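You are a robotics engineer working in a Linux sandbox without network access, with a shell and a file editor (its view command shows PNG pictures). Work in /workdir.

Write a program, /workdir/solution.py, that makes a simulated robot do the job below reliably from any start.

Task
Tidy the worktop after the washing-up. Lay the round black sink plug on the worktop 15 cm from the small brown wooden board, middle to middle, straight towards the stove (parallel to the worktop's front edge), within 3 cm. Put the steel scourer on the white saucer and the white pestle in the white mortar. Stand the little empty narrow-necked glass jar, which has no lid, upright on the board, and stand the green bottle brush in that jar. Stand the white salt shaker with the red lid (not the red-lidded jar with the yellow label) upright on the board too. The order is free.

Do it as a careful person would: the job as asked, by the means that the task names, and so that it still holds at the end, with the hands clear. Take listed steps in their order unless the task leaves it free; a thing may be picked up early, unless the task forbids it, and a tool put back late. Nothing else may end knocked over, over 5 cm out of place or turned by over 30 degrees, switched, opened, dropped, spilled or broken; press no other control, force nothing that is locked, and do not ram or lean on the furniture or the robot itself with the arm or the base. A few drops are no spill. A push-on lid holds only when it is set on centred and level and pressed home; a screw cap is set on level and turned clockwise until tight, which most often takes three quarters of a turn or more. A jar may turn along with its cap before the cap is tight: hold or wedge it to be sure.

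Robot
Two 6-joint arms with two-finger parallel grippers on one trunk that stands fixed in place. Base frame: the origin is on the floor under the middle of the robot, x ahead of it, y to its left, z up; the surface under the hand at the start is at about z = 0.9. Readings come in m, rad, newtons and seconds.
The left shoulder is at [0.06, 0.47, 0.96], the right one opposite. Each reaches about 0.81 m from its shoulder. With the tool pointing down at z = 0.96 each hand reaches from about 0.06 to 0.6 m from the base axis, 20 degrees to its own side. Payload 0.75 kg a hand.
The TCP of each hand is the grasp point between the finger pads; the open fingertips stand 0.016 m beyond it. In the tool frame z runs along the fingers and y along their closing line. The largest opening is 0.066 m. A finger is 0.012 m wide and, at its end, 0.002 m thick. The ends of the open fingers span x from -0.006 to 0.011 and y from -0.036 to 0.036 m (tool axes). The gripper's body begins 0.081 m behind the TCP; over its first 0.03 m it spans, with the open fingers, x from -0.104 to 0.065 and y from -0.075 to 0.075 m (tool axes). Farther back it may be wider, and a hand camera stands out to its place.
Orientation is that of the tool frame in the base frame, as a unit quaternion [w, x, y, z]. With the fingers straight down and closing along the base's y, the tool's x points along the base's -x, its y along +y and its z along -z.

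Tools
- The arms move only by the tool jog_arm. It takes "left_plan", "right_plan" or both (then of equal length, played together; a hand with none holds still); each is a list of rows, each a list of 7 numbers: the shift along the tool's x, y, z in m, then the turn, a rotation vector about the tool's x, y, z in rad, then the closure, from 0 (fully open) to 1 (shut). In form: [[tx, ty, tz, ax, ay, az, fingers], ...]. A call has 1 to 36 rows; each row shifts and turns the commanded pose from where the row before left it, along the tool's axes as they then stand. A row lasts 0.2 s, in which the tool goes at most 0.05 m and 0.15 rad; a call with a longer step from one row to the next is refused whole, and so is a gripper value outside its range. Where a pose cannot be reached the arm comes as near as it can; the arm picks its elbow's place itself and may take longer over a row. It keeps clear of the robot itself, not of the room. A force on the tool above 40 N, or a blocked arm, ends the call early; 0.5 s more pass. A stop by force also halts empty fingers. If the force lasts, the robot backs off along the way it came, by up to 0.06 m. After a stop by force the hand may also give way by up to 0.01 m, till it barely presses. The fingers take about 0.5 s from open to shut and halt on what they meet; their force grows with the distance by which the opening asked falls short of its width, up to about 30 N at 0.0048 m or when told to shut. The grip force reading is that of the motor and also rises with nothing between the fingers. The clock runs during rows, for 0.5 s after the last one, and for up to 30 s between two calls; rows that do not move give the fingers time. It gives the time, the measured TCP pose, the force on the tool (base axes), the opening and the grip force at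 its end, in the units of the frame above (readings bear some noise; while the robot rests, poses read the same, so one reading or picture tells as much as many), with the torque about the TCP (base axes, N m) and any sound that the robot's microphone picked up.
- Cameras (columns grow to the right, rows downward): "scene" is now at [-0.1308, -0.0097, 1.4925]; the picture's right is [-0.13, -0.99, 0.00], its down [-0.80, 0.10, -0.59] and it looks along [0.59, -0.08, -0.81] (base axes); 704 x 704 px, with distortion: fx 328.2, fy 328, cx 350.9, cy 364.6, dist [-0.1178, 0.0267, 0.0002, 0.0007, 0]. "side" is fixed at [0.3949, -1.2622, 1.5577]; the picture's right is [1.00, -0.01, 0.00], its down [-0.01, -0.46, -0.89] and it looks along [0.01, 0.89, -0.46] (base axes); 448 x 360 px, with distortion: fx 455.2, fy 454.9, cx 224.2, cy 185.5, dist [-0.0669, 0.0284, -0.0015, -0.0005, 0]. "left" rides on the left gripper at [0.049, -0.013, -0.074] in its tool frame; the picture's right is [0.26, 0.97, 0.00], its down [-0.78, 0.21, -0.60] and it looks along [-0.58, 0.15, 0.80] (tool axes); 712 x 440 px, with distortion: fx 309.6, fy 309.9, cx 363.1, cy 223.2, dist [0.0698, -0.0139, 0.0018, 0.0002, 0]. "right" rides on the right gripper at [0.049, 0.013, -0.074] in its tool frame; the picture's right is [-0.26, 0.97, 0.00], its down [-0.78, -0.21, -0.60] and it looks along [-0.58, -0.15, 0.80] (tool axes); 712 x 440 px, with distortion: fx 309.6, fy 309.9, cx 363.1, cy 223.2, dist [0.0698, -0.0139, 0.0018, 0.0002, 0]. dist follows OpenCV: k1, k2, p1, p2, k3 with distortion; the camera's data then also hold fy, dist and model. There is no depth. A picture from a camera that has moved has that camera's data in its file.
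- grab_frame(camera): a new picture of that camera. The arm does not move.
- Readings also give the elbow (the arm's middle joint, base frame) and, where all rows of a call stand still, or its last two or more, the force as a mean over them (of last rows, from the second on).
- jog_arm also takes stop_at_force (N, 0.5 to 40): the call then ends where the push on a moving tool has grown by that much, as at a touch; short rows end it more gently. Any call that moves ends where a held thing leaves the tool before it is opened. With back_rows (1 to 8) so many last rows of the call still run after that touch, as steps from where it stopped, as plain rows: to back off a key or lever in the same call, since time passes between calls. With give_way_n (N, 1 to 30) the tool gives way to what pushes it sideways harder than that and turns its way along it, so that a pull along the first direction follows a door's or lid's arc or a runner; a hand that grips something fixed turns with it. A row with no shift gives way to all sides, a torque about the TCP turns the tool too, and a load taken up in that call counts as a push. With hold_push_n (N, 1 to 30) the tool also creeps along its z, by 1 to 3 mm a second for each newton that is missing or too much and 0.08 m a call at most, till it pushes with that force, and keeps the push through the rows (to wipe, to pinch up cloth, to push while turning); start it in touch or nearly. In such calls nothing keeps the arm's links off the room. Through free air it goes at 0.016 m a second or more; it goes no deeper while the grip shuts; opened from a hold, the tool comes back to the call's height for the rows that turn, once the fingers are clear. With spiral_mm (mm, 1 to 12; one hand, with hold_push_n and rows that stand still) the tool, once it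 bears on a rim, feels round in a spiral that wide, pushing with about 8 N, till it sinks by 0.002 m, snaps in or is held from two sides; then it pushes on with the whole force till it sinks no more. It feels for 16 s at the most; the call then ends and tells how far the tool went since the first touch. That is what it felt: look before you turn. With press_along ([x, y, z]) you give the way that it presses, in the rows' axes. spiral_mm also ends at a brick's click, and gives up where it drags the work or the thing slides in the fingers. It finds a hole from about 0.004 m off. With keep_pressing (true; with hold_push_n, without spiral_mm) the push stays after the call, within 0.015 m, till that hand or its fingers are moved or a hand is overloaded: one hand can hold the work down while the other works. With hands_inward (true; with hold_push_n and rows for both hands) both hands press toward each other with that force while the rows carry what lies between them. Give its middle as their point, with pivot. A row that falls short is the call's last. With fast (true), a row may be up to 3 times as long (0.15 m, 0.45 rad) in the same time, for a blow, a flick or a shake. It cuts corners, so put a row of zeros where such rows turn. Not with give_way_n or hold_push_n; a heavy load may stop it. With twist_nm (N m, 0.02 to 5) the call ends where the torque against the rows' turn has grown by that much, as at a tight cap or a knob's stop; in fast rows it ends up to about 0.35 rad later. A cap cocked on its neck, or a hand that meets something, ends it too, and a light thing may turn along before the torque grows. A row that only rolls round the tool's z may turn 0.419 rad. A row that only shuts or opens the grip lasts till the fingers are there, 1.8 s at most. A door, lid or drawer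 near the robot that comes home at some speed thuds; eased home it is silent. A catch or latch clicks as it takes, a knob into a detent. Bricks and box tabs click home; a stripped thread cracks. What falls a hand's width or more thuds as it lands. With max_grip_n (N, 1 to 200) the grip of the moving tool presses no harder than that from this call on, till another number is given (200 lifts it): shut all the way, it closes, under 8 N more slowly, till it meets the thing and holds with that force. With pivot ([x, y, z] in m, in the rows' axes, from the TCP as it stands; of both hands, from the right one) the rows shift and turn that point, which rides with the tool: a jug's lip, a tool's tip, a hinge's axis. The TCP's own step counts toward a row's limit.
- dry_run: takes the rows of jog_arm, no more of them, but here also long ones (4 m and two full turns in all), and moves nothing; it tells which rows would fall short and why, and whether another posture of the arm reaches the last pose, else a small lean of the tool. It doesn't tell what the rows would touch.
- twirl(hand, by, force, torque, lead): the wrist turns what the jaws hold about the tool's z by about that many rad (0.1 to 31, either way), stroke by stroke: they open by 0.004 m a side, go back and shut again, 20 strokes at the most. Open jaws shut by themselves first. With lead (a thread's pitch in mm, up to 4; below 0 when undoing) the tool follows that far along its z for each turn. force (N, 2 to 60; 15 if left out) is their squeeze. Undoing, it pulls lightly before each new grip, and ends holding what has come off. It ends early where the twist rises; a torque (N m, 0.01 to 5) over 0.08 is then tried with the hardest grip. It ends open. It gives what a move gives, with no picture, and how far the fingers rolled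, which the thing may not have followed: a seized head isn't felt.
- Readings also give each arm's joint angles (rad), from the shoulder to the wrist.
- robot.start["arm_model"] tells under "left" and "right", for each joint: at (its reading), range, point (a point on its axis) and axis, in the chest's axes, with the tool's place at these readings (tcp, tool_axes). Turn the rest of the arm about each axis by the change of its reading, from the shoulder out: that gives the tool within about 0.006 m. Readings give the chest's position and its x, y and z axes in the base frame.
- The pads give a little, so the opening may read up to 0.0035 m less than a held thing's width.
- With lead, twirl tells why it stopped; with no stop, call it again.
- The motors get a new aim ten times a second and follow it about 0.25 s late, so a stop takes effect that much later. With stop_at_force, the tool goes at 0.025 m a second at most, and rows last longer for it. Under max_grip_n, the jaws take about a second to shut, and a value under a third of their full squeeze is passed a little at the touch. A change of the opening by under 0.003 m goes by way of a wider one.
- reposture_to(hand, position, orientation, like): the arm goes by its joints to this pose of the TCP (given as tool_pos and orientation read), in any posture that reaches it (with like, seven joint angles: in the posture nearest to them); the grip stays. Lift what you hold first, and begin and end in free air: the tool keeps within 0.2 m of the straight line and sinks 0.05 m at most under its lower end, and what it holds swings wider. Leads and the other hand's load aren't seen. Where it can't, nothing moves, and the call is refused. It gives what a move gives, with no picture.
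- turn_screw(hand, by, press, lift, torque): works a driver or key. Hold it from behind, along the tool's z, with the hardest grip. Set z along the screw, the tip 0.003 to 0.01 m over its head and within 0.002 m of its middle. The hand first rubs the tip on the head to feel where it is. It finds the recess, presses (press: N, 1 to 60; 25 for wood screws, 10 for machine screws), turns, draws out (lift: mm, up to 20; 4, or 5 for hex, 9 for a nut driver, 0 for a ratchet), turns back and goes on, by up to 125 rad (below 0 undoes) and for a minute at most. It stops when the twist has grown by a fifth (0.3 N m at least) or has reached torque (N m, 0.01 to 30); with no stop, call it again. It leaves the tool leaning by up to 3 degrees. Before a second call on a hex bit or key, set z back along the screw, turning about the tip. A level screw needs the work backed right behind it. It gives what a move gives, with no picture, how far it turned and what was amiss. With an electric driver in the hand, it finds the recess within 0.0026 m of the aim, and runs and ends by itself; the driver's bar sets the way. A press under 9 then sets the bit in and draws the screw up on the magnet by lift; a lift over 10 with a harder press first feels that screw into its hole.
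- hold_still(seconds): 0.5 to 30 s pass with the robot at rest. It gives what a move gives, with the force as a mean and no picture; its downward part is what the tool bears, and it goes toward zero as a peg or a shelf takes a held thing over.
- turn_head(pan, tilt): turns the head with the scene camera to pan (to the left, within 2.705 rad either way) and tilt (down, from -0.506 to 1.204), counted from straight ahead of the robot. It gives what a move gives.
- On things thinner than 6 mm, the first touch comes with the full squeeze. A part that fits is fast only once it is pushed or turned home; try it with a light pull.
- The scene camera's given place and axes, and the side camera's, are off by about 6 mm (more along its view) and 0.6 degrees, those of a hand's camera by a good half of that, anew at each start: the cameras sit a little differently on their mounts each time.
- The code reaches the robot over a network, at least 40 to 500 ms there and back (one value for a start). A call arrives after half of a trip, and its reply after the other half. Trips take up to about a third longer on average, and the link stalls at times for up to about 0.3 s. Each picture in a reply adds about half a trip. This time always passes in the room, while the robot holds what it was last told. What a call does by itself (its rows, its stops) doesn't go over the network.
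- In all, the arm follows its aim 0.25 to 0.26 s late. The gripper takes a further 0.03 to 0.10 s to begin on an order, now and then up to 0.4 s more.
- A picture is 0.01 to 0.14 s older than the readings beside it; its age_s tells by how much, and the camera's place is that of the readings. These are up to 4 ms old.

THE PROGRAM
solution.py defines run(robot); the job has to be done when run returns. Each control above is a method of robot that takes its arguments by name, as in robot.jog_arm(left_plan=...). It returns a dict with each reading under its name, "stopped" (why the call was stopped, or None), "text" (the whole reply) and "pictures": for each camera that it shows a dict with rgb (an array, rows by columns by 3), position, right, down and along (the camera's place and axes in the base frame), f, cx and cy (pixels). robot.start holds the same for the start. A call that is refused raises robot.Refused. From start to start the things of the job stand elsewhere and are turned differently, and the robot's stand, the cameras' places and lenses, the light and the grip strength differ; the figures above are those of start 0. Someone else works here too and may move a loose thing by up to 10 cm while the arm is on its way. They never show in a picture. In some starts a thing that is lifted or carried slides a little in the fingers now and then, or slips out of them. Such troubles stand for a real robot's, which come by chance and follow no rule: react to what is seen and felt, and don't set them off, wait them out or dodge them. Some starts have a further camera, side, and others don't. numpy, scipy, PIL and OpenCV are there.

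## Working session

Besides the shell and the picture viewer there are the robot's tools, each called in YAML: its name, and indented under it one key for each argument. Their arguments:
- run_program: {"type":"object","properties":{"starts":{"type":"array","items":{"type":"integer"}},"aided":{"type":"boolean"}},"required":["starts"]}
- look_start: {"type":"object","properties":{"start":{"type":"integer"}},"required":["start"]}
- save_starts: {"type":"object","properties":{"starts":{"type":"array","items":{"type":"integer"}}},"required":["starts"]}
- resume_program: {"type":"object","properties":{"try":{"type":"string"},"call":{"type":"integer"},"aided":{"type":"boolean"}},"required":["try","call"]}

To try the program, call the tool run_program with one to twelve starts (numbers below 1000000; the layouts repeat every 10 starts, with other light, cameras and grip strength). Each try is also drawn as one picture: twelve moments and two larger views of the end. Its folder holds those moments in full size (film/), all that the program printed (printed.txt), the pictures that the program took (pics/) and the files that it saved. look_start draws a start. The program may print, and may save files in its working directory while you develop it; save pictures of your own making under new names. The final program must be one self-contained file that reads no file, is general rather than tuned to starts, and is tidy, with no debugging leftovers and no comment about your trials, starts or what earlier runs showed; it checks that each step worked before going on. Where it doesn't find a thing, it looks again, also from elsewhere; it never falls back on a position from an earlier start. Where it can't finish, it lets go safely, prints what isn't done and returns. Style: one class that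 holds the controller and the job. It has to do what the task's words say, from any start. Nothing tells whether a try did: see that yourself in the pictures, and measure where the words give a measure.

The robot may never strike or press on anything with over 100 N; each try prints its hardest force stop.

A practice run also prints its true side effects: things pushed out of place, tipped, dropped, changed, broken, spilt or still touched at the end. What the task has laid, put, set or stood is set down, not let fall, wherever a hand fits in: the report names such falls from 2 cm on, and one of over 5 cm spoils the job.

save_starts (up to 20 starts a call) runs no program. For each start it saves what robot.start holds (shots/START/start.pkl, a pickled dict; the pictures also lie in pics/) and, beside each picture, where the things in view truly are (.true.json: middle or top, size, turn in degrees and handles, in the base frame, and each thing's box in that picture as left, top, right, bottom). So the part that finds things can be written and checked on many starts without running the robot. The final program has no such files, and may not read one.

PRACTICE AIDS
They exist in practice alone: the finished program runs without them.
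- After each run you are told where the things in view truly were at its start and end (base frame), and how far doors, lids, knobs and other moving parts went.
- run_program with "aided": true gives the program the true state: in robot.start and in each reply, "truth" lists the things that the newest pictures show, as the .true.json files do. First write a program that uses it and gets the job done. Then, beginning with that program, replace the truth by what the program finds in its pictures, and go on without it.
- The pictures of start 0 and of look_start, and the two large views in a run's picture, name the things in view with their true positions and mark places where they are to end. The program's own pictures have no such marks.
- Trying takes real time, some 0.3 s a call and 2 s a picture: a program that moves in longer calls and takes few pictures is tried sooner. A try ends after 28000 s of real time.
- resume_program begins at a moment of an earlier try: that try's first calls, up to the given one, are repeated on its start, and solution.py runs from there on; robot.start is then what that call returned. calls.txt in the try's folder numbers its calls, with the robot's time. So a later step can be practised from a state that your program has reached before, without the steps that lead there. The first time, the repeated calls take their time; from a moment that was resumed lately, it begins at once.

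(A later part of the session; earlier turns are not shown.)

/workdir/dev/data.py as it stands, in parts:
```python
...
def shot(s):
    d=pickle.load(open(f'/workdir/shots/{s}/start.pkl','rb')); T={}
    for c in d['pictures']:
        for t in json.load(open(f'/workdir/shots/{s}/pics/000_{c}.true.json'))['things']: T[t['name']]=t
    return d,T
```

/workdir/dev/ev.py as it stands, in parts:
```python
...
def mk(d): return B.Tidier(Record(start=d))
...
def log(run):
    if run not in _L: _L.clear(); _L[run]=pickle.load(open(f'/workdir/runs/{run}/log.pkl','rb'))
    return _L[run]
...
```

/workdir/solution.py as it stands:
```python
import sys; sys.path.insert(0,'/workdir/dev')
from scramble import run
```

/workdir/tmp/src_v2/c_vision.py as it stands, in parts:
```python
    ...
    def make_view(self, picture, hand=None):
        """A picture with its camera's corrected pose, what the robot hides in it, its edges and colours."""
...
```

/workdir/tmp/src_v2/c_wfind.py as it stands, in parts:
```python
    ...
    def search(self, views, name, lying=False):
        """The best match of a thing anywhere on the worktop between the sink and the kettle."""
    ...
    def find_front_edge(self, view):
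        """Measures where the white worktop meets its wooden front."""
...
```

run_program:
  starts: [600,601,602,603,604,605,606,607,608,609]
  aided: true

```text
start 600: the simulator could not run this start; take another

start 601: the program ran to its end; ended at 954 s after 543 calls; force stops 0; side effects: none; picture: runs/024_start601/film.png
truly, at the start (base frame, m): sink plug middle [0.308, 0.097, 0.912], turned -31.0 degrees; worktop beside the sink top [0.39, 0.03, 0.9], turned -90.0 degrees; steel scourer middle [0.425, 0.099, 0.915], turned 157.0 degrees; saucer middle [0.346, 0.289, 0.91], turned -43.0 degrees; pestle middle [0.532, 0.221, 0.962], turned 48.0 degrees; mortar middle [0.554, 0.373, 0.933], turned -146.0 degrees; bottle brush jar middle [0.636, 0.105, 0.946], turned 83.0 degrees; small wooden board middle [0.399, -0.079, 0.906], turned -90.0 degrees; bottle brush middle [0.339, -0.34, 0.907], turned 0.0 degrees; soap bottle top [0.636, 0.105, 0.905], turned 83.0 degrees; salt shaker middle [0.541, 0.1, 0.956], turned -80.0 degrees; kettle lid middle [0.475, -0.439, 1.143], turned to -0.0 degrees (shut 0.0, open 82.0); electric kettle middle [0.457, -0.462, 1.036], turned -128.0 degrees; kettle switch middle [0.408, -0.524, 0.938], turned to -0.0 degrees (shut 0.0, open 14.0); big saucepan lid middle [0.398, -0.624, 0.926], turned 91.0 degrees; salt shaker lid middle [0.541, 0.1, 1.004], turned -80.0 degrees
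truly, at the end (base frame, m): sink plug middle [0.402, -0.224, 0.912], turned -54.0 degrees; worktop beside the sink top [0.39, 0.03, 0.9], turned -90.0 degrees; steel scourer middle [0.338, 0.295, 0.919], turned 153.0 degrees; saucer middle [0.347, 0.293, 0.91], turned -42.0 degrees; pestle middle [0.555, 0.378, 0.974], turned 64.0 degrees; mortar middle [0.554, 0.373, 0.933], turned -146.0 degrees; bottle brush jar middle [0.361, -0.087, 0.958], turned 55.0 degrees; small wooden board middle [0.399, -0.079, 0.906], turned -90.0 degrees; bottle brush middle [0.359, -0.093, 1.012], turned 129.0 degrees; soap bottle top [0.361, -0.087, 0.917], turned 55.0 degrees; salt shaker middle [0.441, -0.099, 0.968], turned -106.0 degrees; kettle lid middle [0.475, -0.439, 1.143], turned to -0.0 degrees (shut 0.0, open 82.0); electric kettle middle [0.457, -0.462, 1.036], turned -128.0 degrees; kettle switch middle [0.408, -0.524, 0.938], turned to -0.0 degrees (shut 0.0, open 14.0); big saucepan lid middle [0.398, -0.624, 0.926], turned 91.0 degrees; kettle base middle [0.478, -0.435, 0.911], turned -128.0 degrees
truly, parts that move: kettle lid turns from 0 (shut) to 82 (open) degrees: -0 at the start, -0 to -0 on the way, -0 at the end; kettle switch turns from 0 (shut) to 14 (open) degrees: -0 at the start, -0 to -0 on the way, -0 at the end; browning dial turns from 0 (shut) to 270 (open) degrees: 0 at the start, 0 to 0 on the way, 0 at the end
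SCRAMBLED plu[32,16] sco[52,15] pes[44,22] jar[49,6] sha[64,1]
Setback: the pestle is not where it was.
The worktop is tidy.

start 602: the program ran to its end; ended at 728 s after 549 calls; force stops 0; side effects: none; picture: runs/024_start602/film.png
truly, at the start (base frame, m): sink plug middle [0.269, 0.161, 0.912], turned 92.0 degrees; worktop beside the sink top [0.39, 0.03, 0.9], turned -90.0 degrees; steel scourer middle [0.442, 0.136, 0.915], turned 43.0 degrees; saucer middle [0.358, 0.355, 0.91], turned 169.0 degrees; pestle middle [0.521, 0.162, 0.962], turned 147.0 degrees; mortar middle [0.563, 0.303, 0.933], turned -83.0 degrees; bottle brush jar middle [0.515, 0.027, 0.946], turned 152.0 degrees; small wooden board middle [0.337, -0.038, 0.906], turned -90.0 degrees; bottle brush middle [0.339, -0.34, 0.907], turned 0.0 degrees; soap bottle top [0.515, 0.027, 0.905], turned 152.0 degrees; salt shaker middle [0.63, 0.014, 0.956], turned -105.0 degrees; kettle lid middle [0.475, -0.439, 1.143], turned to -0.0 degrees (shut 0.0, open 82.0); electric kettle middle [0.457, -0.462, 1.036], turned -128.0 degrees; kettle switch middle [0.408, -0.524, 0.938], turned to -0.0 degrees (shut 0.0, open 14.0); big saucepan lid middle [0.398, -0.624, 0.926], turned 91.0 degrees; kettle base middle [0.478, -0.435, 0.911], turned -128.0 degrees
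truly, at the end (base frame, m): sink plug middle [0.339, -0.188, 0.912], turned 74.0 degrees; worktop beside the sink top [0.39, 0.03, 0.9], turned -90.0 degrees; steel scourer middle [0.34, 0.36, 0.92], turned 72.0 degrees; saucer middle [0.356, 0.357, 0.91], turned 172.0 degrees; pestle middle [0.562, 0.297, 0.974], turned 167.0 degrees; mortar middle [0.563, 0.303, 0.933], turned -83.0 degrees; bottle brush jar middle [0.306, -0.028, 0.958], turned 131.0 degrees; small wooden board middle [0.337, -0.038, 0.906], turned -90.0 degrees; bottle brush middle [0.3, -0.03, 1.012], turned 140.0 degrees; soap bottle top [0.306, -0.028, 0.917], turned 131.0 degrees; salt shaker middle [0.384, -0.053, 0.968], turned -59.0 degrees; kettle lid middle [0.475, -0.439, 1.143], turned to -0.0 degrees (shut 0.0, open 82.0); electric kettle middle [0.457, -0.462, 1.036], turned -128.0 degrees; kettle switch middle [0.408, -0.524, 0.938], turned to -0.0 degrees (shut 0.0, open 14.0); big saucepan lid middle [0.398, -0.624, 0.926], turned 91.0 degrees; kettle base middle [0.478, -0.435, 0.911], turned -128.0 degrees
truly, parts that move: kettle lid turns from 0 (shut) to 82 (open) degrees: -0 at the start, -0 to -0 on the way, -0 at the end; kettle switch turns from 0 (shut) to 14 (open) degrees: -0 at the start, -0 to -0 on the way, -0 at the end
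scramble the shaker is not where it was
SCRAMBLED plu[33,8] sco[40,17] pes[61,10] jar[51,11] sha[56,5]
Setback: the shaker is not where it was.
The worktop is tidy.

start 603: the program crashed; ended at 5 s after 4 calls; force stops 0; side effects: none; picture: runs/024_start603/film.png
truly, at the start (base frame, m): sink plug middle [0.353, 0.221, 0.912], turned -104.0 degrees; worktop beside the sink top [0.44, 0.18, 0.9], turned -90.0 degrees; steel scourer middle [0.465, 0.223, 0.915], turned -158.0 degrees; saucer middle [0.42, 0.472, 0.91], turned -177.0 degrees; pestle middle [0.551, 0.215, 0.962], turned -13.0 degrees; mortar middle [0.639, 0.422, 0.933], turned -46.0 degrees; bottle brush jar middle [0.659, 0.175, 0.946], turned 6.0 degrees; small wooden board middle [0.442, 0.103, 0.906], turned -90.0 degrees; bottle brush middle [0.389, -0.19, 0.907], turned 0.0 degrees; soap bottle top [0.659, 0.175, 0.905], turned 6.0 degrees; salt shaker middle [0.743, 0.234, 0.956], turned 93.0 degrees; big saucepan lid middle [0.448, -0.474, 0.926], turned 91.0 degrees; kettle lid middle [0.525, -0.289, 1.143], turned to -0.0 degrees (shut 0.0, open 82.0); kettle switch middle [0.458, -0.374, 0.938], turned to -0.0 degrees (shut 0.0, open 14.0); electric kettle middle [0.507, -0.312, 1.036], turned -128.0 degrees; browning dial middle [0.61, -0.428, 0.952], turned to 0.0 degrees (shut 0.0, open 270.0)
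truly, at the end (base frame, m): sink plug middle [0.353, 0.221, 0.912], turned -104.0 degrees; worktop beside the sink top [0.44, 0.18, 0.9], turned -90.0 degrees; steel scourer middle [0.465, 0.223, 0.915], turned -158.0 degrees; saucer middle [0.42, 0.472, 0.91], turned -177.0 degrees; pestle middle [0.551, 0.215, 0.962], turned -13.0 degrees; mortar middle [0.639, 0.422, 0.933], turned -46.0 degrees; bottle brush jar middle [0.659, 0.175, 0.946], turned 6.0 degrees; small wooden board middle [0.442, 0.103, 0.906], turned -90.0 degrees; bottle brush middle [0.389, -0.19, 0.907], turned 0.0 degrees; soap bottle top [0.659, 0.175, 0.905], turned 6.0 degrees; salt shaker middle [0.743, 0.234, 0.956], turned 93.0 degrees; kettle lid middle [0.525, -0.289, 1.143], turned to -0.0 degrees (shut 0.0, open 82.0); big saucepan lid middle [0.448, -0.474, 0.926], turned 91.0 degrees; kettle switch middle [0.458, -0.374, 0.938], turned to -0.0 degrees (shut 0.0, open 14.0); electric kettle middle [0.507, -0.312, 1.036], turned -128.0 degrees; browning dial middle [0.61, -0.428, 0.952], turned to 0.0 degrees (shut 0.0, open 270.0)
truly, parts that move: kettle lid turns from 0 (shut) to 82 (open) degrees: -0 at the start, -0 to -0 on the way, -0 at the end; kettle switch turns from 0 (shut) to 14 (open) degrees: -0 at the start, -0 to -0 on the way, -0 at the end; browning dial turns from 0 (shut) to 270 (open) degrees: 0 at the start, 0 to 0 on the way, 0 at the end
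Traceback (most recent call last):
  File "/workdir/dev/scramble.py", line 23, in run
    seed=int(os.getcwd().split('start')[-1].split('_')[0]); s=scramble(robot,seed)
                                                              ~~~~~~~~^^^^^^^^^^^^
  File "/workdir/dev/scramble.py", line 8, in scramble
    s=A(robot); rng=np.random.default_rng(seed); s.prepare(); s.survey()
                                                 ~~~~~~~~~^^
  File "/workdir/dev/aided.py", line 32, in prepare
    super().prepare(); s.say('offset',mm(s.scene_offset),[(mm(h.mount),np.degrees(h.wrist_errors).round(1).tolist()) for h in s.hands.values()])
    ~~~~~~~~~~~~~~~^^
  File "built.py", line 1241, in prepare
built.Tidier.Setback: the board is not to be seen

start 604: the simulator could not run this start; take another

start 605: the program ran to its end; ended at 885 s after 568 calls; force stops 0; side effects: none; picture: runs/024_start605/film.png
truly, at the start (base frame, m): sink plug middle [0.358, 0.172, 0.912], turned -125.0 degrees; worktop beside the sink top [0.44, 0.13, 0.9], turned -90.0 degrees; steel scourer middle [0.472, 0.19, 0.915], turned -79.0 degrees; saucer middle [0.392, 0.378, 0.91], turned -148.0 degrees; pestle middle [0.569, 0.135, 0.962], turned 132.0 degrees; mortar middle [0.669, 0.415, 0.933], turned 172.0 degrees; bottle brush jar middle [0.596, 0.251, 0.946], turned -91.0 degrees; small wooden board middle [0.422, 0.051, 0.906], turned -90.0 degrees; bottle brush middle [0.389, -0.24, 0.907], turned 0.0 degrees; soap bottle top [0.596, 0.251, 0.905], turned -91.0 degrees; salt shaker middle [0.691, 0.139, 0.956], turned -23.0 degrees; kettle lid middle [0.525, -0.339, 1.143], turned to -0.0 degrees (shut 0.0, open 82.0); big saucepan lid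 middle [0.448, -0.524, 0.926], turned 91.0 degrees; kettle switch middle [0.458, -0.424, 0.938], turned to -0.0 degrees (shut 0.0, open 14.0); electric kettle middle [0.507, -0.362, 1.036], turned -128.0 degrees; kettle base middle [0.528, -0.335, 0.911], turned -128.0 degrees
truly, at the end (base frame, m): sink plug middle [0.417, -0.091, 0.912], turned 179.0 degrees; worktop beside the sink top [0.44, 0.13, 0.9], turned -90.0 degrees; steel scourer middle [0.38, 0.387, 0.919], turned -37.0 degrees; saucer middle [0.389, 0.381, 0.91], turned -146.0 degrees; pestle middle [0.562, 0.305, 0.914], turned 79.0 degrees; mortar middle [0.669, 0.415, 0.933], turned 172.0 degrees; bottle brush jar middle [0.377, 0.051, 0.958], turned -77.0 degrees; small wooden board middle [0.422, 0.051, 0.906], turned -90.0 degrees; bottle brush middle [0.373, 0.046, 1.012], turned 138.0 degrees; soap bottle top [0.377, 0.051, 0.917], turned -77.0 degrees; salt shaker middle [0.464, 0.053, 0.968], turned -7.0 degrees; kettle lid middle [0.525, -0.339, 1.143], turned to -0.0 degrees (shut 0.0, open 82.0); big saucepan lid middle [0.448, -0.524, 0.926], turned 91.0 degrees; kettle switch middle [0.458, -0.424, 0.938], turned to -0.0 degrees (shut 0.0, open 14.0); electric kettle middle [0.507, -0.362, 1.036], turned -128.0 degrees; kettle base middle [0.528, -0.335, 0.911], turned -128.0 degrees
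truly, parts that move: kettle lid turns from 0 (shut) to 82 (open) degrees: -0 at the start, -0 to -0 on the way, -0 at the end; kettle switch turns from 0 (shut) to 14 (open) degrees: -0 at the start, -0 to -0 on the way, -0 at the end
SCRAMBLED plu[42,26] sco[54,20] pes[56,30] jar[69,27] sha[62,12]
Not done: pestle.

start 606: the program ran to its end; ended at 671 s after 517 calls; force stops 0; side effects: none; picture: runs/024_start606/film.png
truly, at the start (base frame, m): sink plug middle [0.371, 0.159, 0.912], turned 116.0 degrees; worktop beside the sink top [0.39, 0.03, 0.9], turned -90.0 degrees; steel scourer middle [0.4, 0.072, 0.915], turned 157.0 degrees; saucer middle [0.386, 0.341, 0.91], turned 174.0 degrees; pestle middle [0.505, 0.073, 0.962], turned -68.0 degrees; mortar middle [0.602, 0.281, 0.933], turned -33.0 degrees; bottle brush jar middle [0.568, -0.116, 0.946], turned 41.0 degrees; small wooden board middle [0.408, -0.079, 0.906], turned -90.0 degrees; bottle brush middle [0.339, -0.34, 0.907], turned 0.0 degrees; soap bottle top [0.568, -0.116, 0.905], turned 41.0 degrees; salt shaker middle [0.645, 0.093, 0.956], turned 9.0 degrees; kettle lid middle [0.475, -0.439, 1.143], turned to -0.0 degrees (shut 0.0, open 82.0); salt shaker lid middle [0.645, 0.093, 1.004], turned 9.0 degrees; electric kettle middle [0.457, -0.462, 1.036], turned -128.0 degrees
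truly, at the end (base frame, m): sink plug middle [0.41, -0.225, 0.912], turned 69.0 degrees; worktop beside the sink top [0.39, 0.03, 0.9], turned -90.0 degrees; steel scourer middle [0.371, 0.338, 0.92], turned -175.0 degrees; saucer middle [0.382, 0.343, 0.91], turned 175.0 degrees; pestle middle [0.604, 0.276, 0.974], turned -57.0 degrees; mortar middle [0.602, 0.281, 0.933], turned -33.0 degrees; bottle brush jar middle [0.369, -0.081, 0.958], turned 38.0 degrees; small wooden board middle [0.407, -0.078, 0.906], turned -90.0 degrees; bottle brush middle [0.366, -0.078, 1.012], turned 130.0 degrees; soap bottle top [0.369, -0.081, 0.917], turned 38.0 degrees; salt shaker middle [0.449, -0.098, 0.968], turned -41.0 degrees; kettle lid middle [0.475, -0.439, 1.143], turned to -0.0 degrees (shut 0.0, open 82.0); electric kettle middle [0.457, -0.462, 1.036], turned -128.0 degrees; kettle switch middle [0.408, -0.524, 0.938], turned to -0.0 degrees (shut 0.0, open 14.0); big saucepan lid middle [0.398, -0.624, 0.926], turned 91.0 degrees; kettle base middle [0.478, -0.435, 0.911], turned -128.0 degrees
truly, parts that move: kettle lid turns from 0 (shut) to 82 (open) degrees: -0 at the start, -0 to -0 on the way, -0 at the end; kettle switch turns from 0 (shut) to 14 (open) degrees: -0 at the start, -0 to -0 on the way, -0 at the end
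SCRAMBLED plu[28,12] sco[44,18] pes[60,5] jar[59,-3] sha[61,14]
The worktop is tidy.

start 607: the program ran to its end; ended at 811 s after 530 calls; force stops 0; side effects: none; picture: runs/024_start607/film.png
truly, at the start (base frame, m): sink plug middle [0.37, 0.2, 0.912], turned -90.0 degrees; worktop beside the sink top [0.44, 0.13, 0.9], turned -90.0 degrees; steel scourer middle [0.482, 0.201, 0.915], turned 94.0 degrees; saucer middle [0.368, 0.423, 0.91], turned -164.0 degrees; pestle middle [0.577, 0.13, 0.962], turned -65.0 degrees; mortar middle [0.615, 0.322, 0.933], turned 57.0 degrees; bottle brush jar middle [0.541, -0.019, 0.946], turned -86.0 degrees; small wooden board middle [0.404, 0.04, 0.906], turned -90.0 degrees; bottle brush middle [0.389, -0.24, 0.907], turned 0.0 degrees; soap bottle top [0.541, -0.019, 0.905], turned -86.0 degrees; salt shaker middle [0.696, 0.149, 0.956], turned 89.0 degrees; kettle lid middle [0.525, -0.339, 1.143], turned to -0.0 degrees (shut 0.0, open 82.0); big saucepan lid middle [0.448, -0.524, 0.926], turned 91.0 degrees; kettle switch middle [0.458, -0.424, 0.938], turned to -0.0 degrees (shut 0.0, open 14.0); electric kettle middle [0.507, -0.362, 1.036], turned -128.0 degrees; kettle base middle [0.528, -0.335, 0.911], turned -128.0 degrees
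truly, at the end (base frame, m): sink plug middle [0.412, -0.119, 0.912], turned -116.0 degrees; worktop beside the sink top [0.44, 0.13, 0.9], turned -90.0 degrees; steel scourer middle [0.371, 0.423, 0.92], turned 130.0 degrees; saucer middle [0.366, 0.426, 0.91], turned -163.0 degrees; pestle middle [0.616, 0.336, 0.954], turned -9.0 degrees; mortar middle [0.604, 0.327, 0.933], turned 44.0 degrees; bottle brush jar middle [0.36, 0.045, 0.958], turned -70.0 degrees; small wooden board middle [0.404, 0.04, 0.906], turned -90.0 degrees; bottle brush middle [0.365, 0.048, 1.012], turned 138.0 degrees; soap bottle top [0.36, 0.045, 0.917], turned -70.0 degrees; salt shaker middle [0.449, 0.039, 0.968], turned 80.0 degrees; kettle lid middle [0.525, -0.339, 1.143], turned to -0.0 degrees (shut 0.0, open 82.0); big saucepan lid middle [0.448, -0.524, 0.926], turned 91.0 degrees; kettle switch middle [0.458, -0.424, 0.938], turned to -0.0 degrees (shut 0.0, open 14.0); electric kettle middle [0.507, -0.362, 1.036], turned -128.0 degrees; kettle base middle [0.528, -0.335, 0.911], turned -128.0 degrees
truly, parts that move: kettle lid turns from 0 (shut) to 82 (open) degrees: -0 at the start, -0 to -0 on the way, -0 at the end; kettle switch turns from 0 (shut) to 14 (open) degrees: -0 at the start, -0 to -0 on the way, -0 at the end
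SCRAMBLED plu[34,25] sco[46,30] pes[52,14] jar[60,-3] sha[70,20]
Setback: the shaker is not where it was.
The worktop is tidy.

start 608: the program ran to its end; ended at 747 s after 551 calls; force stops 1, the hardest at 40 N; side effects: none; picture: runs/024_start608/film.png
truly, at the start (base frame, m): sink plug middle [0.329, 0.078, 0.912], turned 178.0 degrees; worktop beside the sink top [0.39, 0.03, 0.9], turned -90.0 degrees; steel scourer middle [0.512, 0.144, 0.915], turned -97.0 degrees; saucer middle [0.359, 0.291, 0.91], turned -23.0 degrees; pestle middle [0.432, 0.024, 0.962], turned 174.0 degrees; mortar middle [0.648, 0.34, 0.933], turned -100.0 degrees; bottle brush jar middle [0.534, -0.042, 0.946], turned 135.0 degrees; small wooden board middle [0.406, -0.098, 0.906], turned -90.0 degrees; bottle brush middle [0.339, -0.34, 0.907], turned 0.0 degrees; soap bottle top [0.534, -0.042, 0.905], turned 135.0 degrees; salt shaker middle [0.652, 0.122, 0.956], turned 43.0 degrees; salt shaker lid middle [0.652, 0.122, 1.004], turned 43.0 degrees; kettle lid middle [0.475, -0.439, 1.143], turned to -0.0 degrees (shut 0.0, open 82.0); electric kettle middle [0.457, -0.462, 1.036], turned -128.0 degrees
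truly, at the end (base frame, m): sink plug middle [0.412, -0.245, 0.912], turned 149.0 degrees; worktop beside the sink top [0.39, 0.03, 0.9], turned -90.0 degrees; steel scourer middle [0.339, 0.302, 0.92], turned -83.0 degrees; saucer middle [0.354, 0.294, 0.91], turned -24.0 degrees; pestle middle [0.65, 0.336, 0.974], turned -153.0 degrees; mortar middle [0.648, 0.34, 0.933], turned -101.0 degrees; bottle brush jar middle [0.364, -0.097, 0.958], turned 145.0 degrees; small wooden board middle [0.406, -0.098, 0.906], turned -90.0 degrees; bottle brush middle [0.36, -0.094, 1.012], turned 132.0 degrees; soap bottle top [0.364, -0.097, 0.917], turned 145.0 degrees; salt shaker middle [0.45, -0.083, 0.968], turned -2.0 degrees; kettle lid middle [0.475, -0.439, 1.143], turned to -0.0 degrees (shut 0.0, open 82.0); electric kettle middle [0.457, -0.462, 1.036], turned -128.0 degrees; kettle switch middle [0.408, -0.524, 0.938], turned to -0.0 degrees (shut 0.0, open 14.0); big saucepan lid middle [0.398, -0.624, 0.926], turned 91.0 degrees; kettle base middle [0.478, -0.435, 0.911], turned -128.0 degrees
truly, parts that move: kettle lid turns from 0 (shut) to 82 (open) degrees: -0 at the start, -0 to -0 on the way, -0 at the end; kettle switch turns from 0 (shut) to 14 (open) degrees: -0 at the start, -0 to -0 on the way, -0 at the end; browning dial turns from 0 (shut) to 270 (open) degrees: 0 at the start, 0 to 0 on the way, 0 at the end
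SCRAMBLED plu[34,16] sco[51,22] pes[57,6] jar[63,-3] sha[59,12]
The worktop is tidy.

start 609: the program ran to its end; ended at 684 s after 530 calls; force stops 0; side effects: none; picture: runs/024_start609/film.png
truly, at the start (base frame, m): sink plug middle [0.339, 0.092, 0.912], turned 74.0 degrees; worktop beside the sink top [0.39, 0.03, 0.9], turned -90.0 degrees; steel scourer middle [0.456, 0.125, 0.915], turned -86.0 degrees; saucer middle [0.342, 0.283, 0.91], turned 84.0 degrees; pestle middle [0.549, 0.14, 0.962], turned 64.0 degrees; mortar middle [0.525, 0.388, 0.933], turned 173.0 degrees; bottle brush jar middle [0.554, -0.126, 0.946], turned 179.0 degrees; small wooden board middle [0.354, -0.05, 0.906], turned -90.0 degrees; bottle brush middle [0.339, -0.34, 0.907], turned 0.0 degrees; soap bottle top [0.554, -0.126, 0.905], turned 179.0 degrees; salt shaker middle [0.659, 0.108, 0.956], turned 157.0 degrees; kettle lid middle [0.475, -0.439, 1.143], turned to -0.0 degrees (shut 0.0, open 82.0); electric kettle middle [0.457, -0.462, 1.036], turned -128.0 degrees; kettle switch middle [0.408, -0.524, 0.938], turned to -0.0 degrees (shut 0.0, open 14.0); big saucepan lid middle [0.398, -0.624, 0.926], turned 91.0 degrees; kettle base middle [0.478, -0.435, 0.911], turned -128.0 degrees
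truly, at the end (base frame, m): sink plug middle [0.358, -0.197, 0.912], turned 59.0 degrees; worktop beside the sink top [0.39, 0.03, 0.9], turned -90.0 degrees; steel scourer middle [0.332, 0.286, 0.92], turned -75.0 degrees; saucer middle [0.34, 0.286, 0.91], turned 86.0 degrees; pestle middle [0.512, 0.394, 0.954], turned 114.0 degrees; mortar middle [0.525, 0.388, 0.933], turned 173.0 degrees; bottle brush jar middle [0.311, -0.046, 0.958], turned -156.0 degrees; small wooden board middle [0.354, -0.05, 0.906], turned -90.0 degrees; bottle brush middle [0.308, -0.051, 1.012], turned 139.0 degrees; soap bottle top [0.311, -0.046, 0.917], turned -156.0 degrees; salt shaker middle [0.398, -0.052, 0.968], turned 131.0 degrees; kettle lid middle [0.475, -0.439, 1.143], turned to -0.0 degrees (shut 0.0, open 82.0); electric kettle middle [0.457, -0.462, 1.036], turned -128.0 degrees; kettle switch middle [0.408, -0.524, 0.938], turned to -0.0 degrees (shut 0.0, open 14.0); big saucepan lid middle [0.398, -0.624, 0.926], turned 91.0 degrees; kettle base middle [0.478, -0.435, 0.911], turned -128.0 degrees
truly, parts that move: kettle lid turns from 0 (shut) to 82 (open) degrees: -0 at the start, -0 to -0 on the way, -0 at the end; kettle switch turns from 0 (shut) to 14 (open) degrees: -0 at the start, -0 to -0 on the way, -0 at the end; toaster cancel button slides from 0 (shut) to 4 (open) mm: -0 at the start, -0 to -0 on the way, -0 at the end
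SCRAMBLED plu[38,16] sco[49,21] pes[57,-1] jar[63,-12] sha[55,15]
The worktop is tidy.
```

```bash
cd /workdir; cp tmp/solution_v2.py solution.py; cat runs/024_start603/dev.txt | cut -c1-250; ls runs/024_start603/pics; grep -h -B6 -A3 STOP runs/024_start608/dev*.txt | cut -c1-220; echo; grep -A12 "PICK pestle" runs/024_start605/dev0.txt | cut -c1-220
```

```text
4 t=5 #1 stock 1 ket:0.47 plu:0.98[-12,8] sha:0.41[-8,12] spi:0.54 sau:0.50[-13,8] mor:0.61[-10,13] bru:1.04[-9,8] sco:0.65[-9,12] jar:0.37[-10,10] pes:0.70[-10,11] MISSING ['board']
000_left.json
000_left.png
000_right.json
000_right.png
000_scene.json
000_scene.png
000_side.json
000_side.png
005_scene.json
005_scene.png
224 t=568 #47   placed width 0.066 truth [0.45, -0.083, 0.968] 0 err 
226 t=574 #48 stock 1 boa:0.98[-2,-5] ket:0.53 spi:0.58 sau:0.80[-7,-5] mor:0.60[-3,-1] bru:0.93[0,-5] jar:0.53[1,-3] sco*:0.53[-3,-8] plu*:0.80[-3,-4] pes*:0.31[-5,3] sha*:0.75[-1,-5] MISSING []
226 t=574 PICK jar right tilt 0.80 cost 2.1 [629.0, -28.6, 900.0]
229 t=582 #49  examine jar 0.37 err [0, -3, -1] in tool [28.8, 0.7, 114.9]
231 t=585 #50  examine jar 0.52 err [-2, -5, 2] in tool [0.4, -1.5, 40.6]
235 t=589 #51  examine jar 0.46 err [-3, -6, 3] in tool [-6.1, 0.5, -12.4]
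239 t=594 STOP jog_arm stopped in row 1 (right hand): the force on the tool passed its limit at 40 N (the readings are from after the stop); the commanded pose is now the measured one
243 t=598 #52   picked width 0.0403 truth [0.615, -0.037, 0.963] 1 err [-4, -6, 2]
243 t=598 PUT jar True cost 0.1 [361.2, -103.1, 912.0]
257 t=619    steps [2.5, 2.9, 4.0, 2.3, 2.7, 0.2, 0.2, 0.1, 0.0, 0.0] F [-6, -6, -6, -6, -7, -7, -9, -12, -13, -15, -2]

20 t=39 PICK pestle left tilt 0.80 cost 0.0 [567.5, 139.5, 900.0]
23 t=50 #10  examine pestle 0.82 err [0, 3, 1] in tool [6.8, -5.5, 121.1]
25 t=52 #11  examine pestle 0.76 err [1, 3, 1] in tool [1.0, 1.2, 47.4]
27 t=54 #12  examine pestle 0.71 err [0, 3, 3] in tool [-0.9, 1.0, -6.7]
35 t=61 #13   picked width 0.0135 truth [0.568, 0.141, 0.967] 4 err [1, 0, 16]
35 t=61 PUT pestle False cost 0.4 [631.9, 323.6, 900.0]
49 t=77    steps [3.5, 2.1, 2.3, -0.2, 0.0, -0.2, 0.0, 0.0, -0.1, 0.0, 0.5] F [-5, -5, -5, -6, -8, -10, -11, -13, -14, -16, -18, -5]
50 t=77 #14   touch width 0.0135 truth [0.635, 0.321, 0.962] 6 err [3, 3, 17]
54 t=82 #15   placed width 0.059 truth [0.562, 0.305, 0.914] 93 err 
56 t=86 #16 stock 1 boa:0.87[2,3] ket:0.44 plu:0.90[1,3] spi:0.52 sau:0.53[-2,3] mor:0.56[13,9] bru:0.64[4,2] sha:0.39[9,5] sco:0.61[9,8] jar:0.41[12,8] pes:0.46[3,-4] MISSING []
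56 t=86 PICK scourer left tilt 0.40 cost 0.1 [480.5, 197.8, 900.0]
59 t=95 #17  examine scourer 0.84 err [-1, 3, 0] in tool [11.3, -12.3, 122.6]
62 t=98 #18  examine scourer 0.79 err [0, 4, 0] in tool [0.6, 2.0, 54.1]
```

View /workdir/runs/024_start603/pics/005_scene.png

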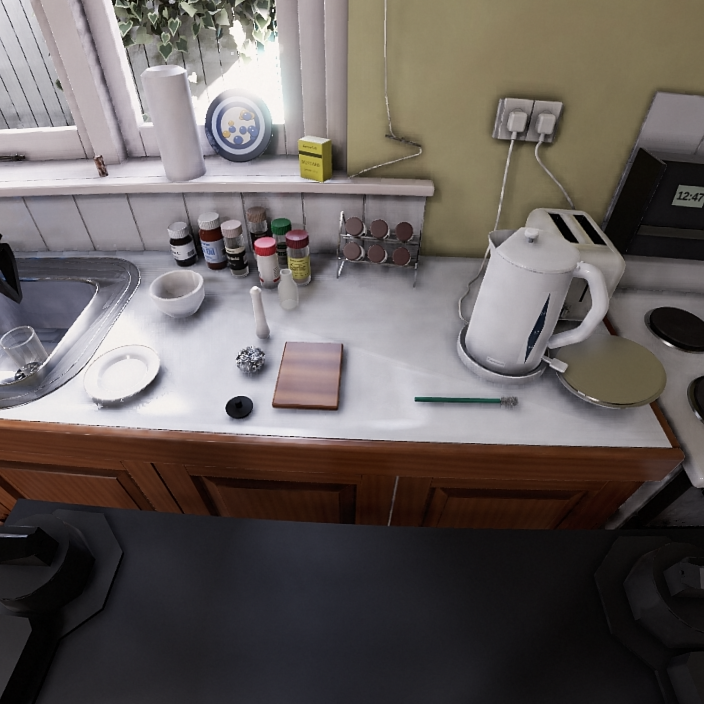

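```bash
cd /workdir/dev; cat ev.py | head -50; cat ../runs/024_start603/pics/005_scene.json | head -c 600
```

```text
import sys,time,glob,copy; sys.path.insert(0,'/workdir/dev')
from geo import *; from data import shot; from truth import *; import build; from sheet import sheet
B=build.load()
def mk(d): return B.Tidier(Record(start=d))
_L={}
def log(run):
    if run not in _L: _L.clear(); _L[run]=pickle.load(open(f'/workdir/runs/{run}/log.pkl','rb'))
    return _L[run]
def pic(e): c=dict(e[1]); c['rgb']=cv2.imdecode(c['png'],1); return c
def at(run,i):
    "controller in the state of log entry i, its view, truth"
    L=log(run); e=L[i]; t=mk(L[0][1]); st=copy.deepcopy(e[4])
    for k,h in st.pop('hands').items(): vars(t.hands[k]).update(vars(h))
    vars(t).update(st); t.reading=e[2]; c=pic(e)
    return t,t.make_view(c,t.hands.get(c['camera'])),e[3]
def err(n,thing,T):
    t=T[NAMES[n]]; return np.round((thing.foot+thing.axis*t['size'][2]/2-t['centre'])*1000).astype(int).tolist()
def outline(t,v,name,thing,im,col=(0,255,0),k=1,off=(0,0)):
    foot=np.float32(thing.foot)[None]
    if name=='board':
        ax=np.float32(thing.long_side)[None]; fr=np.float32(np.stack([ax,np.cross(UP,ax),0*ax+UP],1)); P,S,W=t.board_outline(np.einsum("nij,nj->ni", fr, v.position - foot))
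    else:
        fr,d,h=t.own_axes(v,foot,np.float32(thing.axis)[None]); P,S,W=t.round_outline(name,d,h)
    P=(foot[:,None]+P@fr)[0]; u,w=t.project(v,P)
    for a,b,c in zip(u,w,W[0]):
        if c>0.25 and abs(a)<5000 and abs(b)<5000: cv2.circle(im,(int(((a-off[0]+.5)*k-.5)*16),int(((b-off[1]+.5)*k-.5)*16)),14,col,-1,cv2.LINE_AA,4)
def show(t,v,things={},k=None,box=None,mask=False):
    if box is None: box=(170,230,610,470) if v.rgb.shape[0]==704 else (0,0,712,440)
    k=k or 712/(box[2]-box[0]); im=v.rgb.copy()
    if mask: im[v.free==0]//=2
    im=cv2.resize(im[box[1]:box[3],box[0]:box[2]],None,fx=k,fy=k,interpolation=cv2.INTER_CUBIC)
    for n,th in (things.items() if isinstance(things,dict) else things): outline(t,v,n,th,im,k=k,off=box[:2])
    return im
if __name__=='__main__':
    ims=[];lab=[]
    for a in sys.argv[3:]:
        run,idx=a.split(':')
        for i in map(int,idx.split(',')):
            t,v,T=at(run,i); L=log(run); ims.append(show(t,v,L[min(i+1,len(L)-1)][4]['things'] if sys.argv[2]=='o' else {})); lab.append(f'{run} {i} {L[i][0]}')
    sheet(ims,lab,'/workdir/tmp/s.png',int(sys.argv[1]))
{"position": [-0.1224, 0.0042, 1.5037], "right": [0.0503, -0.9987, 0.0], "down": [-0.7158, -0.0361, -0.6973], "along": [0.6964, 0.0351, -0.7168], "f": 424.3, "cx": 350.9, "cy": 364.6, "fy": 424.1, "dist": [-0.1178, 0.0267, 0.0002, 0.0007, 0], "model": "radial", "age_s": 0.109}
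```

```bash
cd /workdir/dev; cat > t53.py <<'E'
from ev import *
import json
np.set_printoptions(precision=2,suppress=True,linewidth=170)
def load(run,f):
    c=json.load(open(f'/workdir/runs/{run}/pics/{f}.json')); c['rgb']=cv2.imread(f'/workdir/runs/{run}/pics/{f}.png')[...,::-1].copy(); return c
def plain():
    d,_=shot(0); t=mk(d); t.cover_arm=lambda *a:None; return t
if __name__=='__main__':
    t=plain(); v=t.make_view(load('024_start603','005_scene')); t.find_front_edge(v); print(t.front,v.white)
    sm=cv2.GaussianBlur(v.rgb.astype(np.float32),(0,0),.8)+6; L=np.log(sm/v.white)
    for r in range(346,406,6):
        print(r,*[' | rg %.2f rb %.2f l %.2f br %.1f'%(L[r,c,0]-L[r,c,1],L[r,c,0]-L[r,c,2],L[r,c].mean(),v.maps['brown'][r,c]) for c in (290,310,332)])
    b=t.search([v],'board'); print(b)
    rg=L[...,0]-L[...,1]
    im=np.vstack([np.dstack([np.clip(x,0,1)*255]*3).astype(np.uint8)[230:470] for x in (v.maps['brown'],rg/.1)]); cv2.imwrite('../tmp/s.png',im)
E
python3 t53.py; grep -h -o "stock 1 boa:[0-9.]*" ../runs/01[5-9]*/dev.txt ../runs/02*/dev*.txt | cut -d: -f2 | sort -n | awk '{a[NR]=$1} END{print NR,a[1],a[5],a[20],a[int(NR*.05)],a[int(NR*.2)],a[int(NR/2)]}'
```

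```text
0.2875093126458817 [194.97 193.28 199.78]
346  | rg 0.09 rb 0.06 l -0.15 br 0.0  | rg 0.08 rb 0.04 l -0.13 br 0.0  | rg 0.09 rb 0.03 l -0.20 br 0.0
352  | rg 0.12 rb 0.13 l -0.12 br 0.1  | rg 0.10 rb 0.09 l -0.11 br 0.0  | rg 0.11 rb 0.08 l -0.16 br 0.0
358  | rg 0.14 rb 0.15 l -0.17 br 0.2  | rg 0.11 rb 0.10 l -0.14 br 0.0  | rg 0.12 rb 0.12 l -0.16 br 0.1
364  | rg 0.15 rb 0.15 l -0.22 br 0.2  | rg 0.12 rb 0.08 l -0.21 br 0.0  | rg 0.12 rb 0.08 l -0.27 br 0.0
370  | rg 0.15 rb 0.21 l -0.13 br 0.4  | rg 0.13 rb 0.16 l -0.15 br 0.2  | rg 0.15 rb 0.15 l -0.22 br 0.2
376  | rg 0.17 rb 0.20 l -0.22 br 0.5  | rg 0.15 rb 0.17 l -0.18 br 0.3  | rg 0.15 rb 0.19 l -0.20 br 0.4
382  | rg 0.18 rb 0.19 l -0.29 br 0.5  | rg 0.16 rb 0.16 l -0.24 br 0.3  | rg 0.17 rb 0.18 l -0.27 br 0.4
388  | rg 0.18 rb 0.17 l -0.35 br 0.4  | rg 0.16 rb 0.15 l -0.28 br 0.2  | rg 0.17 rb 0.16 l -0.31 br 0.3
394  | rg 0.18 rb 0.24 l -0.23 br 0.8  | rg 0.17 rb 0.20 l -0.23 br 0.5  | rg 0.18 rb 0.17 l -0.33 br 0.4
400  | rg 0.18 rb 0.21 l -0.30 br 0.7  | rg 0.17 rb 0.21 l -0.21 br 0.5  | rg 0.18 rb 0.24 l -0.24 br 0.8
namespace(foot=array([0.3 , 0.11, 0.9 ]), axis=array([0., 0., 1.]), long_side=array([ 1.,  0., -0.]), score=np.float64(0.09280079434727813))
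444 0.60 0.65 0.80 0.81 0.91 1.00
```

View /workdir/tmp/s.png

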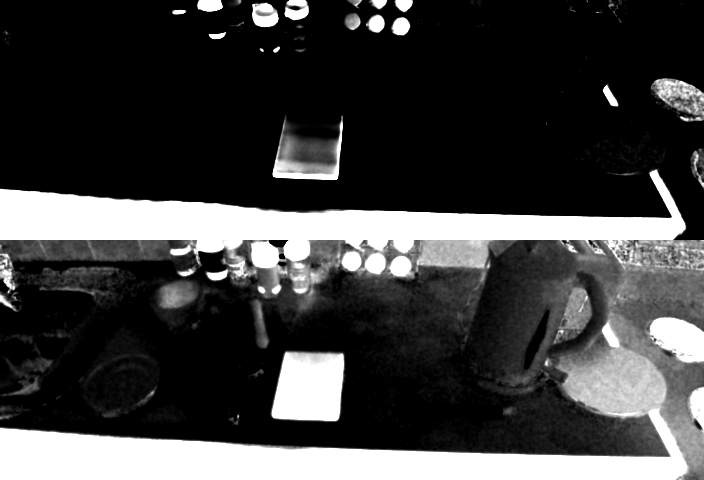

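save_starts:
  starts: [603,613,623,633,643,653,663,673,683,693,615,625,635,645,655,617,627,637,647,657]

```text
shots/603: start.pkl, pics/000_scene.true.json, pics/000_right.true.json, pics/000_left.true.json, pics/000_side.true.json
shots/613: start.pkl, pics/000_scene.true.json, pics/000_right.true.json, pics/000_left.true.json, pics/000_side.true.json
shots/623: start.pkl, pics/000_scene.true.json, pics/000_right.true.json, pics/000_left.true.json, pics/000_side.true.json
shots/633: start.pkl, pics/000_scene.true.json, pics/000_right.true.json, pics/000_left.true.json, pics/000_side.true.json
shots/643: start.pkl, pics/000_scene.true.json, pics/000_right.true.json, pics/000_left.true.json, pics/000_side.true.json
shots/653: start.pkl, pics/000_scene.true.json, pics/000_right.true.json, pics/000_left.true.json, pics/000_side.true.json
shots/663: start.pkl, pics/000_scene.true.json, pics/000_right.true.json, pics/000_left.true.json, pics/000_side.true.json
shots/673: start.pkl, pics/000_scene.true.json, pics/000_right.true.json, pics/000_left.true.json, pics/000_side.true.json
shots/683: start.pkl, pics/000_scene.true.json, pics/000_right.true.json, pics/000_left.true.json, pics/000_side.true.json
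shots/693: start.pkl, pics/000_scene.true.json, pics/000_right.true.json, pics/000_left.true.json, pics/000_side.true.json
shots/615: start.pkl, pics/000_scene.true.json, pics/000_right.true.json, pics/000_left.true.json, pics/000_side.true.json
shots/625: start.pkl, pics/000_scene.true.json, pics/000_right.true.json, pics/000_left.true.json, pics/000_side.true.json
shots/635: start.pkl, pics/000_scene.true.json, pics/000_right.true.json, pics/000_left.true.json, pics/000_side.true.json
shots/645: start.pkl, pics/000_scene.true.json, pics/000_right.true.json, pics/000_left.true.json, pics/000_side.true.json
shots/655: start.pkl, pics/000_scene.true.json, pics/000_right.true.json, pics/000_left.true.json, pics/000_side.true.json
shots/617: start.pkl, pics/000_scene.true.json, pics/000_right.true.json, pics/000_left.true.json, pics/000_side.true.json
shots/627: start.pkl, pics/000_scene.true.json, pics/000_right.true.json, pics/000_left.true.json, pics/000_side.true.json
shots/637: start.pkl, pics/000_scene.true.json, pics/000_right.true.json, pics/000_left.true.json, pics/000_side.true.json
shots/647: start.pkl, pics/000_scene.true.json, pics/000_right.true.json, pics/000_left.true.json, pics/000_side.true.json
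shots/657: start.pkl, pics/000_scene.true.json, pics/000_right.true.json, pics/000_left.true.json, pics/000_side.true.json
```

```bash
cd /workdir; cat dev/data.py; ls shots | wc -l; ls shots/603 shots/603/pics
```

```text
import pickle,json
def shot(s):
    d=pickle.load(open(f'/workdir/shots/{s}/start.pkl','rb')); T={}
    for c in d['pictures']:
        for t in json.load(open(f'/workdir/shots/{s}/pics/000_{c}.true.json'))['things']: T[t['name']]=t
    return d,T
60
shots/603:
pics
start.pkl

shots/603/pics:
000_left.json
000_left.png
000_left.true.json
000_right.json
000_right.png
000_right.true.json
000_scene.json
000_scene.png
000_scene.true.json
000_side.json
000_side.png
000_side.true.json
```

save_starts:
  starts: [700,701,702,703,704,705,706,707,708,709,710,711,712,713,714,715,716,717,718,719]

```text
shots/700: start.pkl, pics/000_scene.true.json, pics/000_right.true.json, pics/000_left.true.json, pics/000_side.true.json
shots/701: start.pkl, pics/000_scene.true.json, pics/000_right.true.json, pics/000_left.true.json, pics/000_side.true.json
shots/702: start.pkl, pics/000_scene.true.json, pics/000_right.true.json, pics/000_left.true.json, pics/000_side.true.json
shots/703: start.pkl, pics/000_scene.true.json, pics/000_right.true.json, pics/000_left.true.json, pics/000_side.true.json
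shots/704: start.pkl, pics/000_scene.true.json, pics/000_right.true.json, pics/000_left.true.json, pics/000_side.true.json
shots/705: start.pkl, pics/000_scene.true.json, pics/000_right.true.json, pics/000_left.true.json, pics/000_side.true.json
shots/706: start.pkl, pics/000_scene.true.json, pics/000_right.true.json, pics/000_left.true.json, pics/000_side.true.json
shots/707: start.pkl, pics/000_scene.true.json, pics/000_right.true.json, pics/000_left.true.json, pics/000_side.true.json
shots/708: start.pkl, pics/000_scene.true.json, pics/000_right.true.json, pics/000_left.true.json, pics/000_side.true.json
shots/709: start.pkl, pics/000_scene.true.json, pics/000_right.true.json, pics/000_left.true.json, pics/000_side.true.json
shots/710: start.pkl, pics/000_scene.true.json, pics/000_right.true.json, pics/000_left.true.json, pics/000_side.true.json
shots/711: start.pkl, pics/000_scene.true.json, pics/000_right.true.json, pics/000_left.true.json, pics/000_side.true.json
shots/712: start.pkl, pics/000_scene.true.json, pics/000_right.true.json, pics/000_left.true.json, pics/000_side.true.json
shots/713: start.pkl, pics/000_scene.true.json, pics/000_right.true.json, pics/000_left.true.json, pics/000_side.true.json
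shots/714: start.pkl, pics/000_scene.true.json, pics/000_right.true.json, pics/000_left.true.json, pics/000_side.true.json
shots/715: start.pkl, pics/000_scene.true.json, pics/000_right.true.json, pics/000_left.true.json, pics/000_side.true.json
shots/716: start.pkl, pics/000_scene.true.json, pics/000_right.true.json, pics/000_left.true.json, pics/000_side.true.json
shots/717: start.pkl, pics/000_scene.true.json, pics/000_right.true.json, pics/000_left.true.json, pics/000_side.true.json
shots/718: start.pkl, pics/000_scene.true.json, pics/000_right.true.json, pics/000_left.true.json, pics/000_side.true.json
shots/719: start.pkl, pics/000_scene.true.json, pics/000_right.true.json, pics/000_left.true.json, pics/000_side.true.json
```

save_starts:
  starts: [720,721,722,723,724,725,726,727,728,729,730,731,732,733,734,735,736,737,738,739]

```text
shots/720: start.pkl, pics/000_scene.true.json, pics/000_right.true.json, pics/000_left.true.json, pics/000_side.true.json
shots/721: start.pkl, pics/000_scene.true.json, pics/000_right.true.json, pics/000_left.true.json, pics/000_side.true.json
shots/722: start.pkl, pics/000_scene.true.json, pics/000_right.true.json, pics/000_left.true.json, pics/000_side.true.json
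shots/723: start.pkl, pics/000_scene.true.json, pics/000_right.true.json, pics/000_left.true.json, pics/000_side.true.json
shots/724: start.pkl, pics/000_scene.true.json, pics/000_right.true.json, pics/000_left.true.json, pics/000_side.true.json
shots/725: start.pkl, pics/000_scene.true.json, pics/000_right.true.json, pics/000_left.true.json, pics/000_side.true.json
shots/726: start.pkl, pics/000_scene.true.json, pics/000_right.true.json, pics/000_left.true.json, pics/000_side.true.json
shots/727: start.pkl, pics/000_scene.true.json, pics/000_right.true.json, pics/000_left.true.json, pics/000_side.true.json
shots/728: start.pkl, pics/000_scene.true.json, pics/000_right.true.json, pics/000_left.true.json, pics/000_side.true.json
shots/729: start.pkl, pics/000_scene.true.json, pics/000_right.true.json, pics/000_left.true.json, pics/000_side.true.json
shots/730: start.pkl, pics/000_scene.true.json, pics/000_right.true.json, pics/000_left.true.json, pics/000_side.true.json
shots/731: start.pkl, pics/000_scene.true.json, pics/000_right.true.json, pics/000_left.true.json, pics/000_side.true.json
shots/732: start.pkl, pics/000_scene.true.json, pics/000_right.true.json, pics/000_left.true.json, pics/000_side.true.json
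shots/733: start.pkl, pics/000_scene.true.json, pics/000_right.true.json, pics/000_left.true.json, pics/000_side.true.json
shots/734: start.pkl, pics/000_scene.true.json, pics/000_right.true.json, pics/000_left.true.json, pics/000_side.true.json
shots/735: start.pkl, pics/000_scene.true.json, pics/000_right.true.json, pics/000_left.true.json, pics/000_side.true.json
shots/736: start.pkl, pics/000_scene.true.json, pics/000_right.true.json, pics/000_left.true.json, pics/000_side.true.json
shots/737: start.pkl, pics/000_scene.true.json, pics/000_right.true.json, pics/000_left.true.json, pics/000_side.true.json
shots/738: start.pkl, pics/000_scene.true.json, pics/000_right.true.json, pics/000_left.true.json, pics/000_side.true.json
shots/739: start.pkl, pics/000_scene.true.json, pics/000_right.true.json, pics/000_left.true.json, pics/000_side.true.json
```

save_starts:
  starts: [740,741,742,743,744,745,746,747,748,749,750,751,752,753,754,755,756,757,758,759]

```text
shots/740: start.pkl, pics/000_scene.true.json, pics/000_right.true.json, pics/000_left.true.json, pics/000_side.true.json
shots/741: start.pkl, pics/000_scene.true.json, pics/000_right.true.json, pics/000_left.true.json, pics/000_side.true.json
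shots/742: start.pkl, pics/000_scene.true.json, pics/000_right.true.json, pics/000_left.true.json, pics/000_side.true.json
shots/743: start.pkl, pics/000_scene.true.json, pics/000_right.true.json, pics/000_left.true.json, pics/000_side.true.json
shots/744: start.pkl, pics/000_scene.true.json, pics/000_right.true.json, pics/000_left.true.json, pics/000_side.true.json
shots/745: start.pkl, pics/000_scene.true.json, pics/000_right.true.json, pics/000_left.true.json, pics/000_side.true.json
shots/746: start.pkl, pics/000_scene.true.json, pics/000_right.true.json, pics/000_left.true.json, pics/000_side.true.json
shots/747: start.pkl, pics/000_scene.true.json, pics/000_right.true.json, pics/000_left.true.json, pics/000_side.true.json
shots/748: start.pkl, pics/000_scene.true.json, pics/000_right.true.json, pics/000_left.true.json, pics/000_side.true.json
shots/749: start.pkl, pics/000_scene.true.json, pics/000_right.true.json, pics/000_left.true.json, pics/000_side.true.json
shots/750: start.pkl, pics/000_scene.true.json, pics/000_right.true.json, pics/000_left.true.json, pics/000_side.true.json
shots/751: start.pkl, pics/000_scene.true.json, pics/000_right.true.json, pics/000_left.true.json, pics/000_side.true.json
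shots/752: start.pkl, pics/000_scene.true.json, pics/000_right.true.json, pics/000_left.true.json, pics/000_side.true.json
shots/753: start.pkl, pics/000_scene.true.json, pics/000_right.true.json, pics/000_left.true.json, pics/000_side.true.json
shots/754: start.pkl, pics/000_scene.true.json, pics/000_right.true.json, pics/000_left.true.json, pics/000_side.true.json
shots/755: start.pkl, pics/000_scene.true.json, pics/000_right.true.json, pics/000_left.true.json, pics/000_side.true.json
shots/756: start.pkl, pics/000_scene.true.json, pics/000_right.true.json, pics/000_left.true.json, pics/000_side.true.json
shots/757: start.pkl, pics/000_scene.true.json, pics/000_right.true.json, pics/000_left.true.json, pics/000_side.true.json
shots/758: start.pkl, pics/000_scene.true.json, pics/000_right.true.json, pics/000_left.true.json, pics/000_side.true.json
shots/759: start.pkl, pics/000_scene.true.json, pics/000_right.true.json, pics/000_left.true.json, pics/000_side.true.json
```

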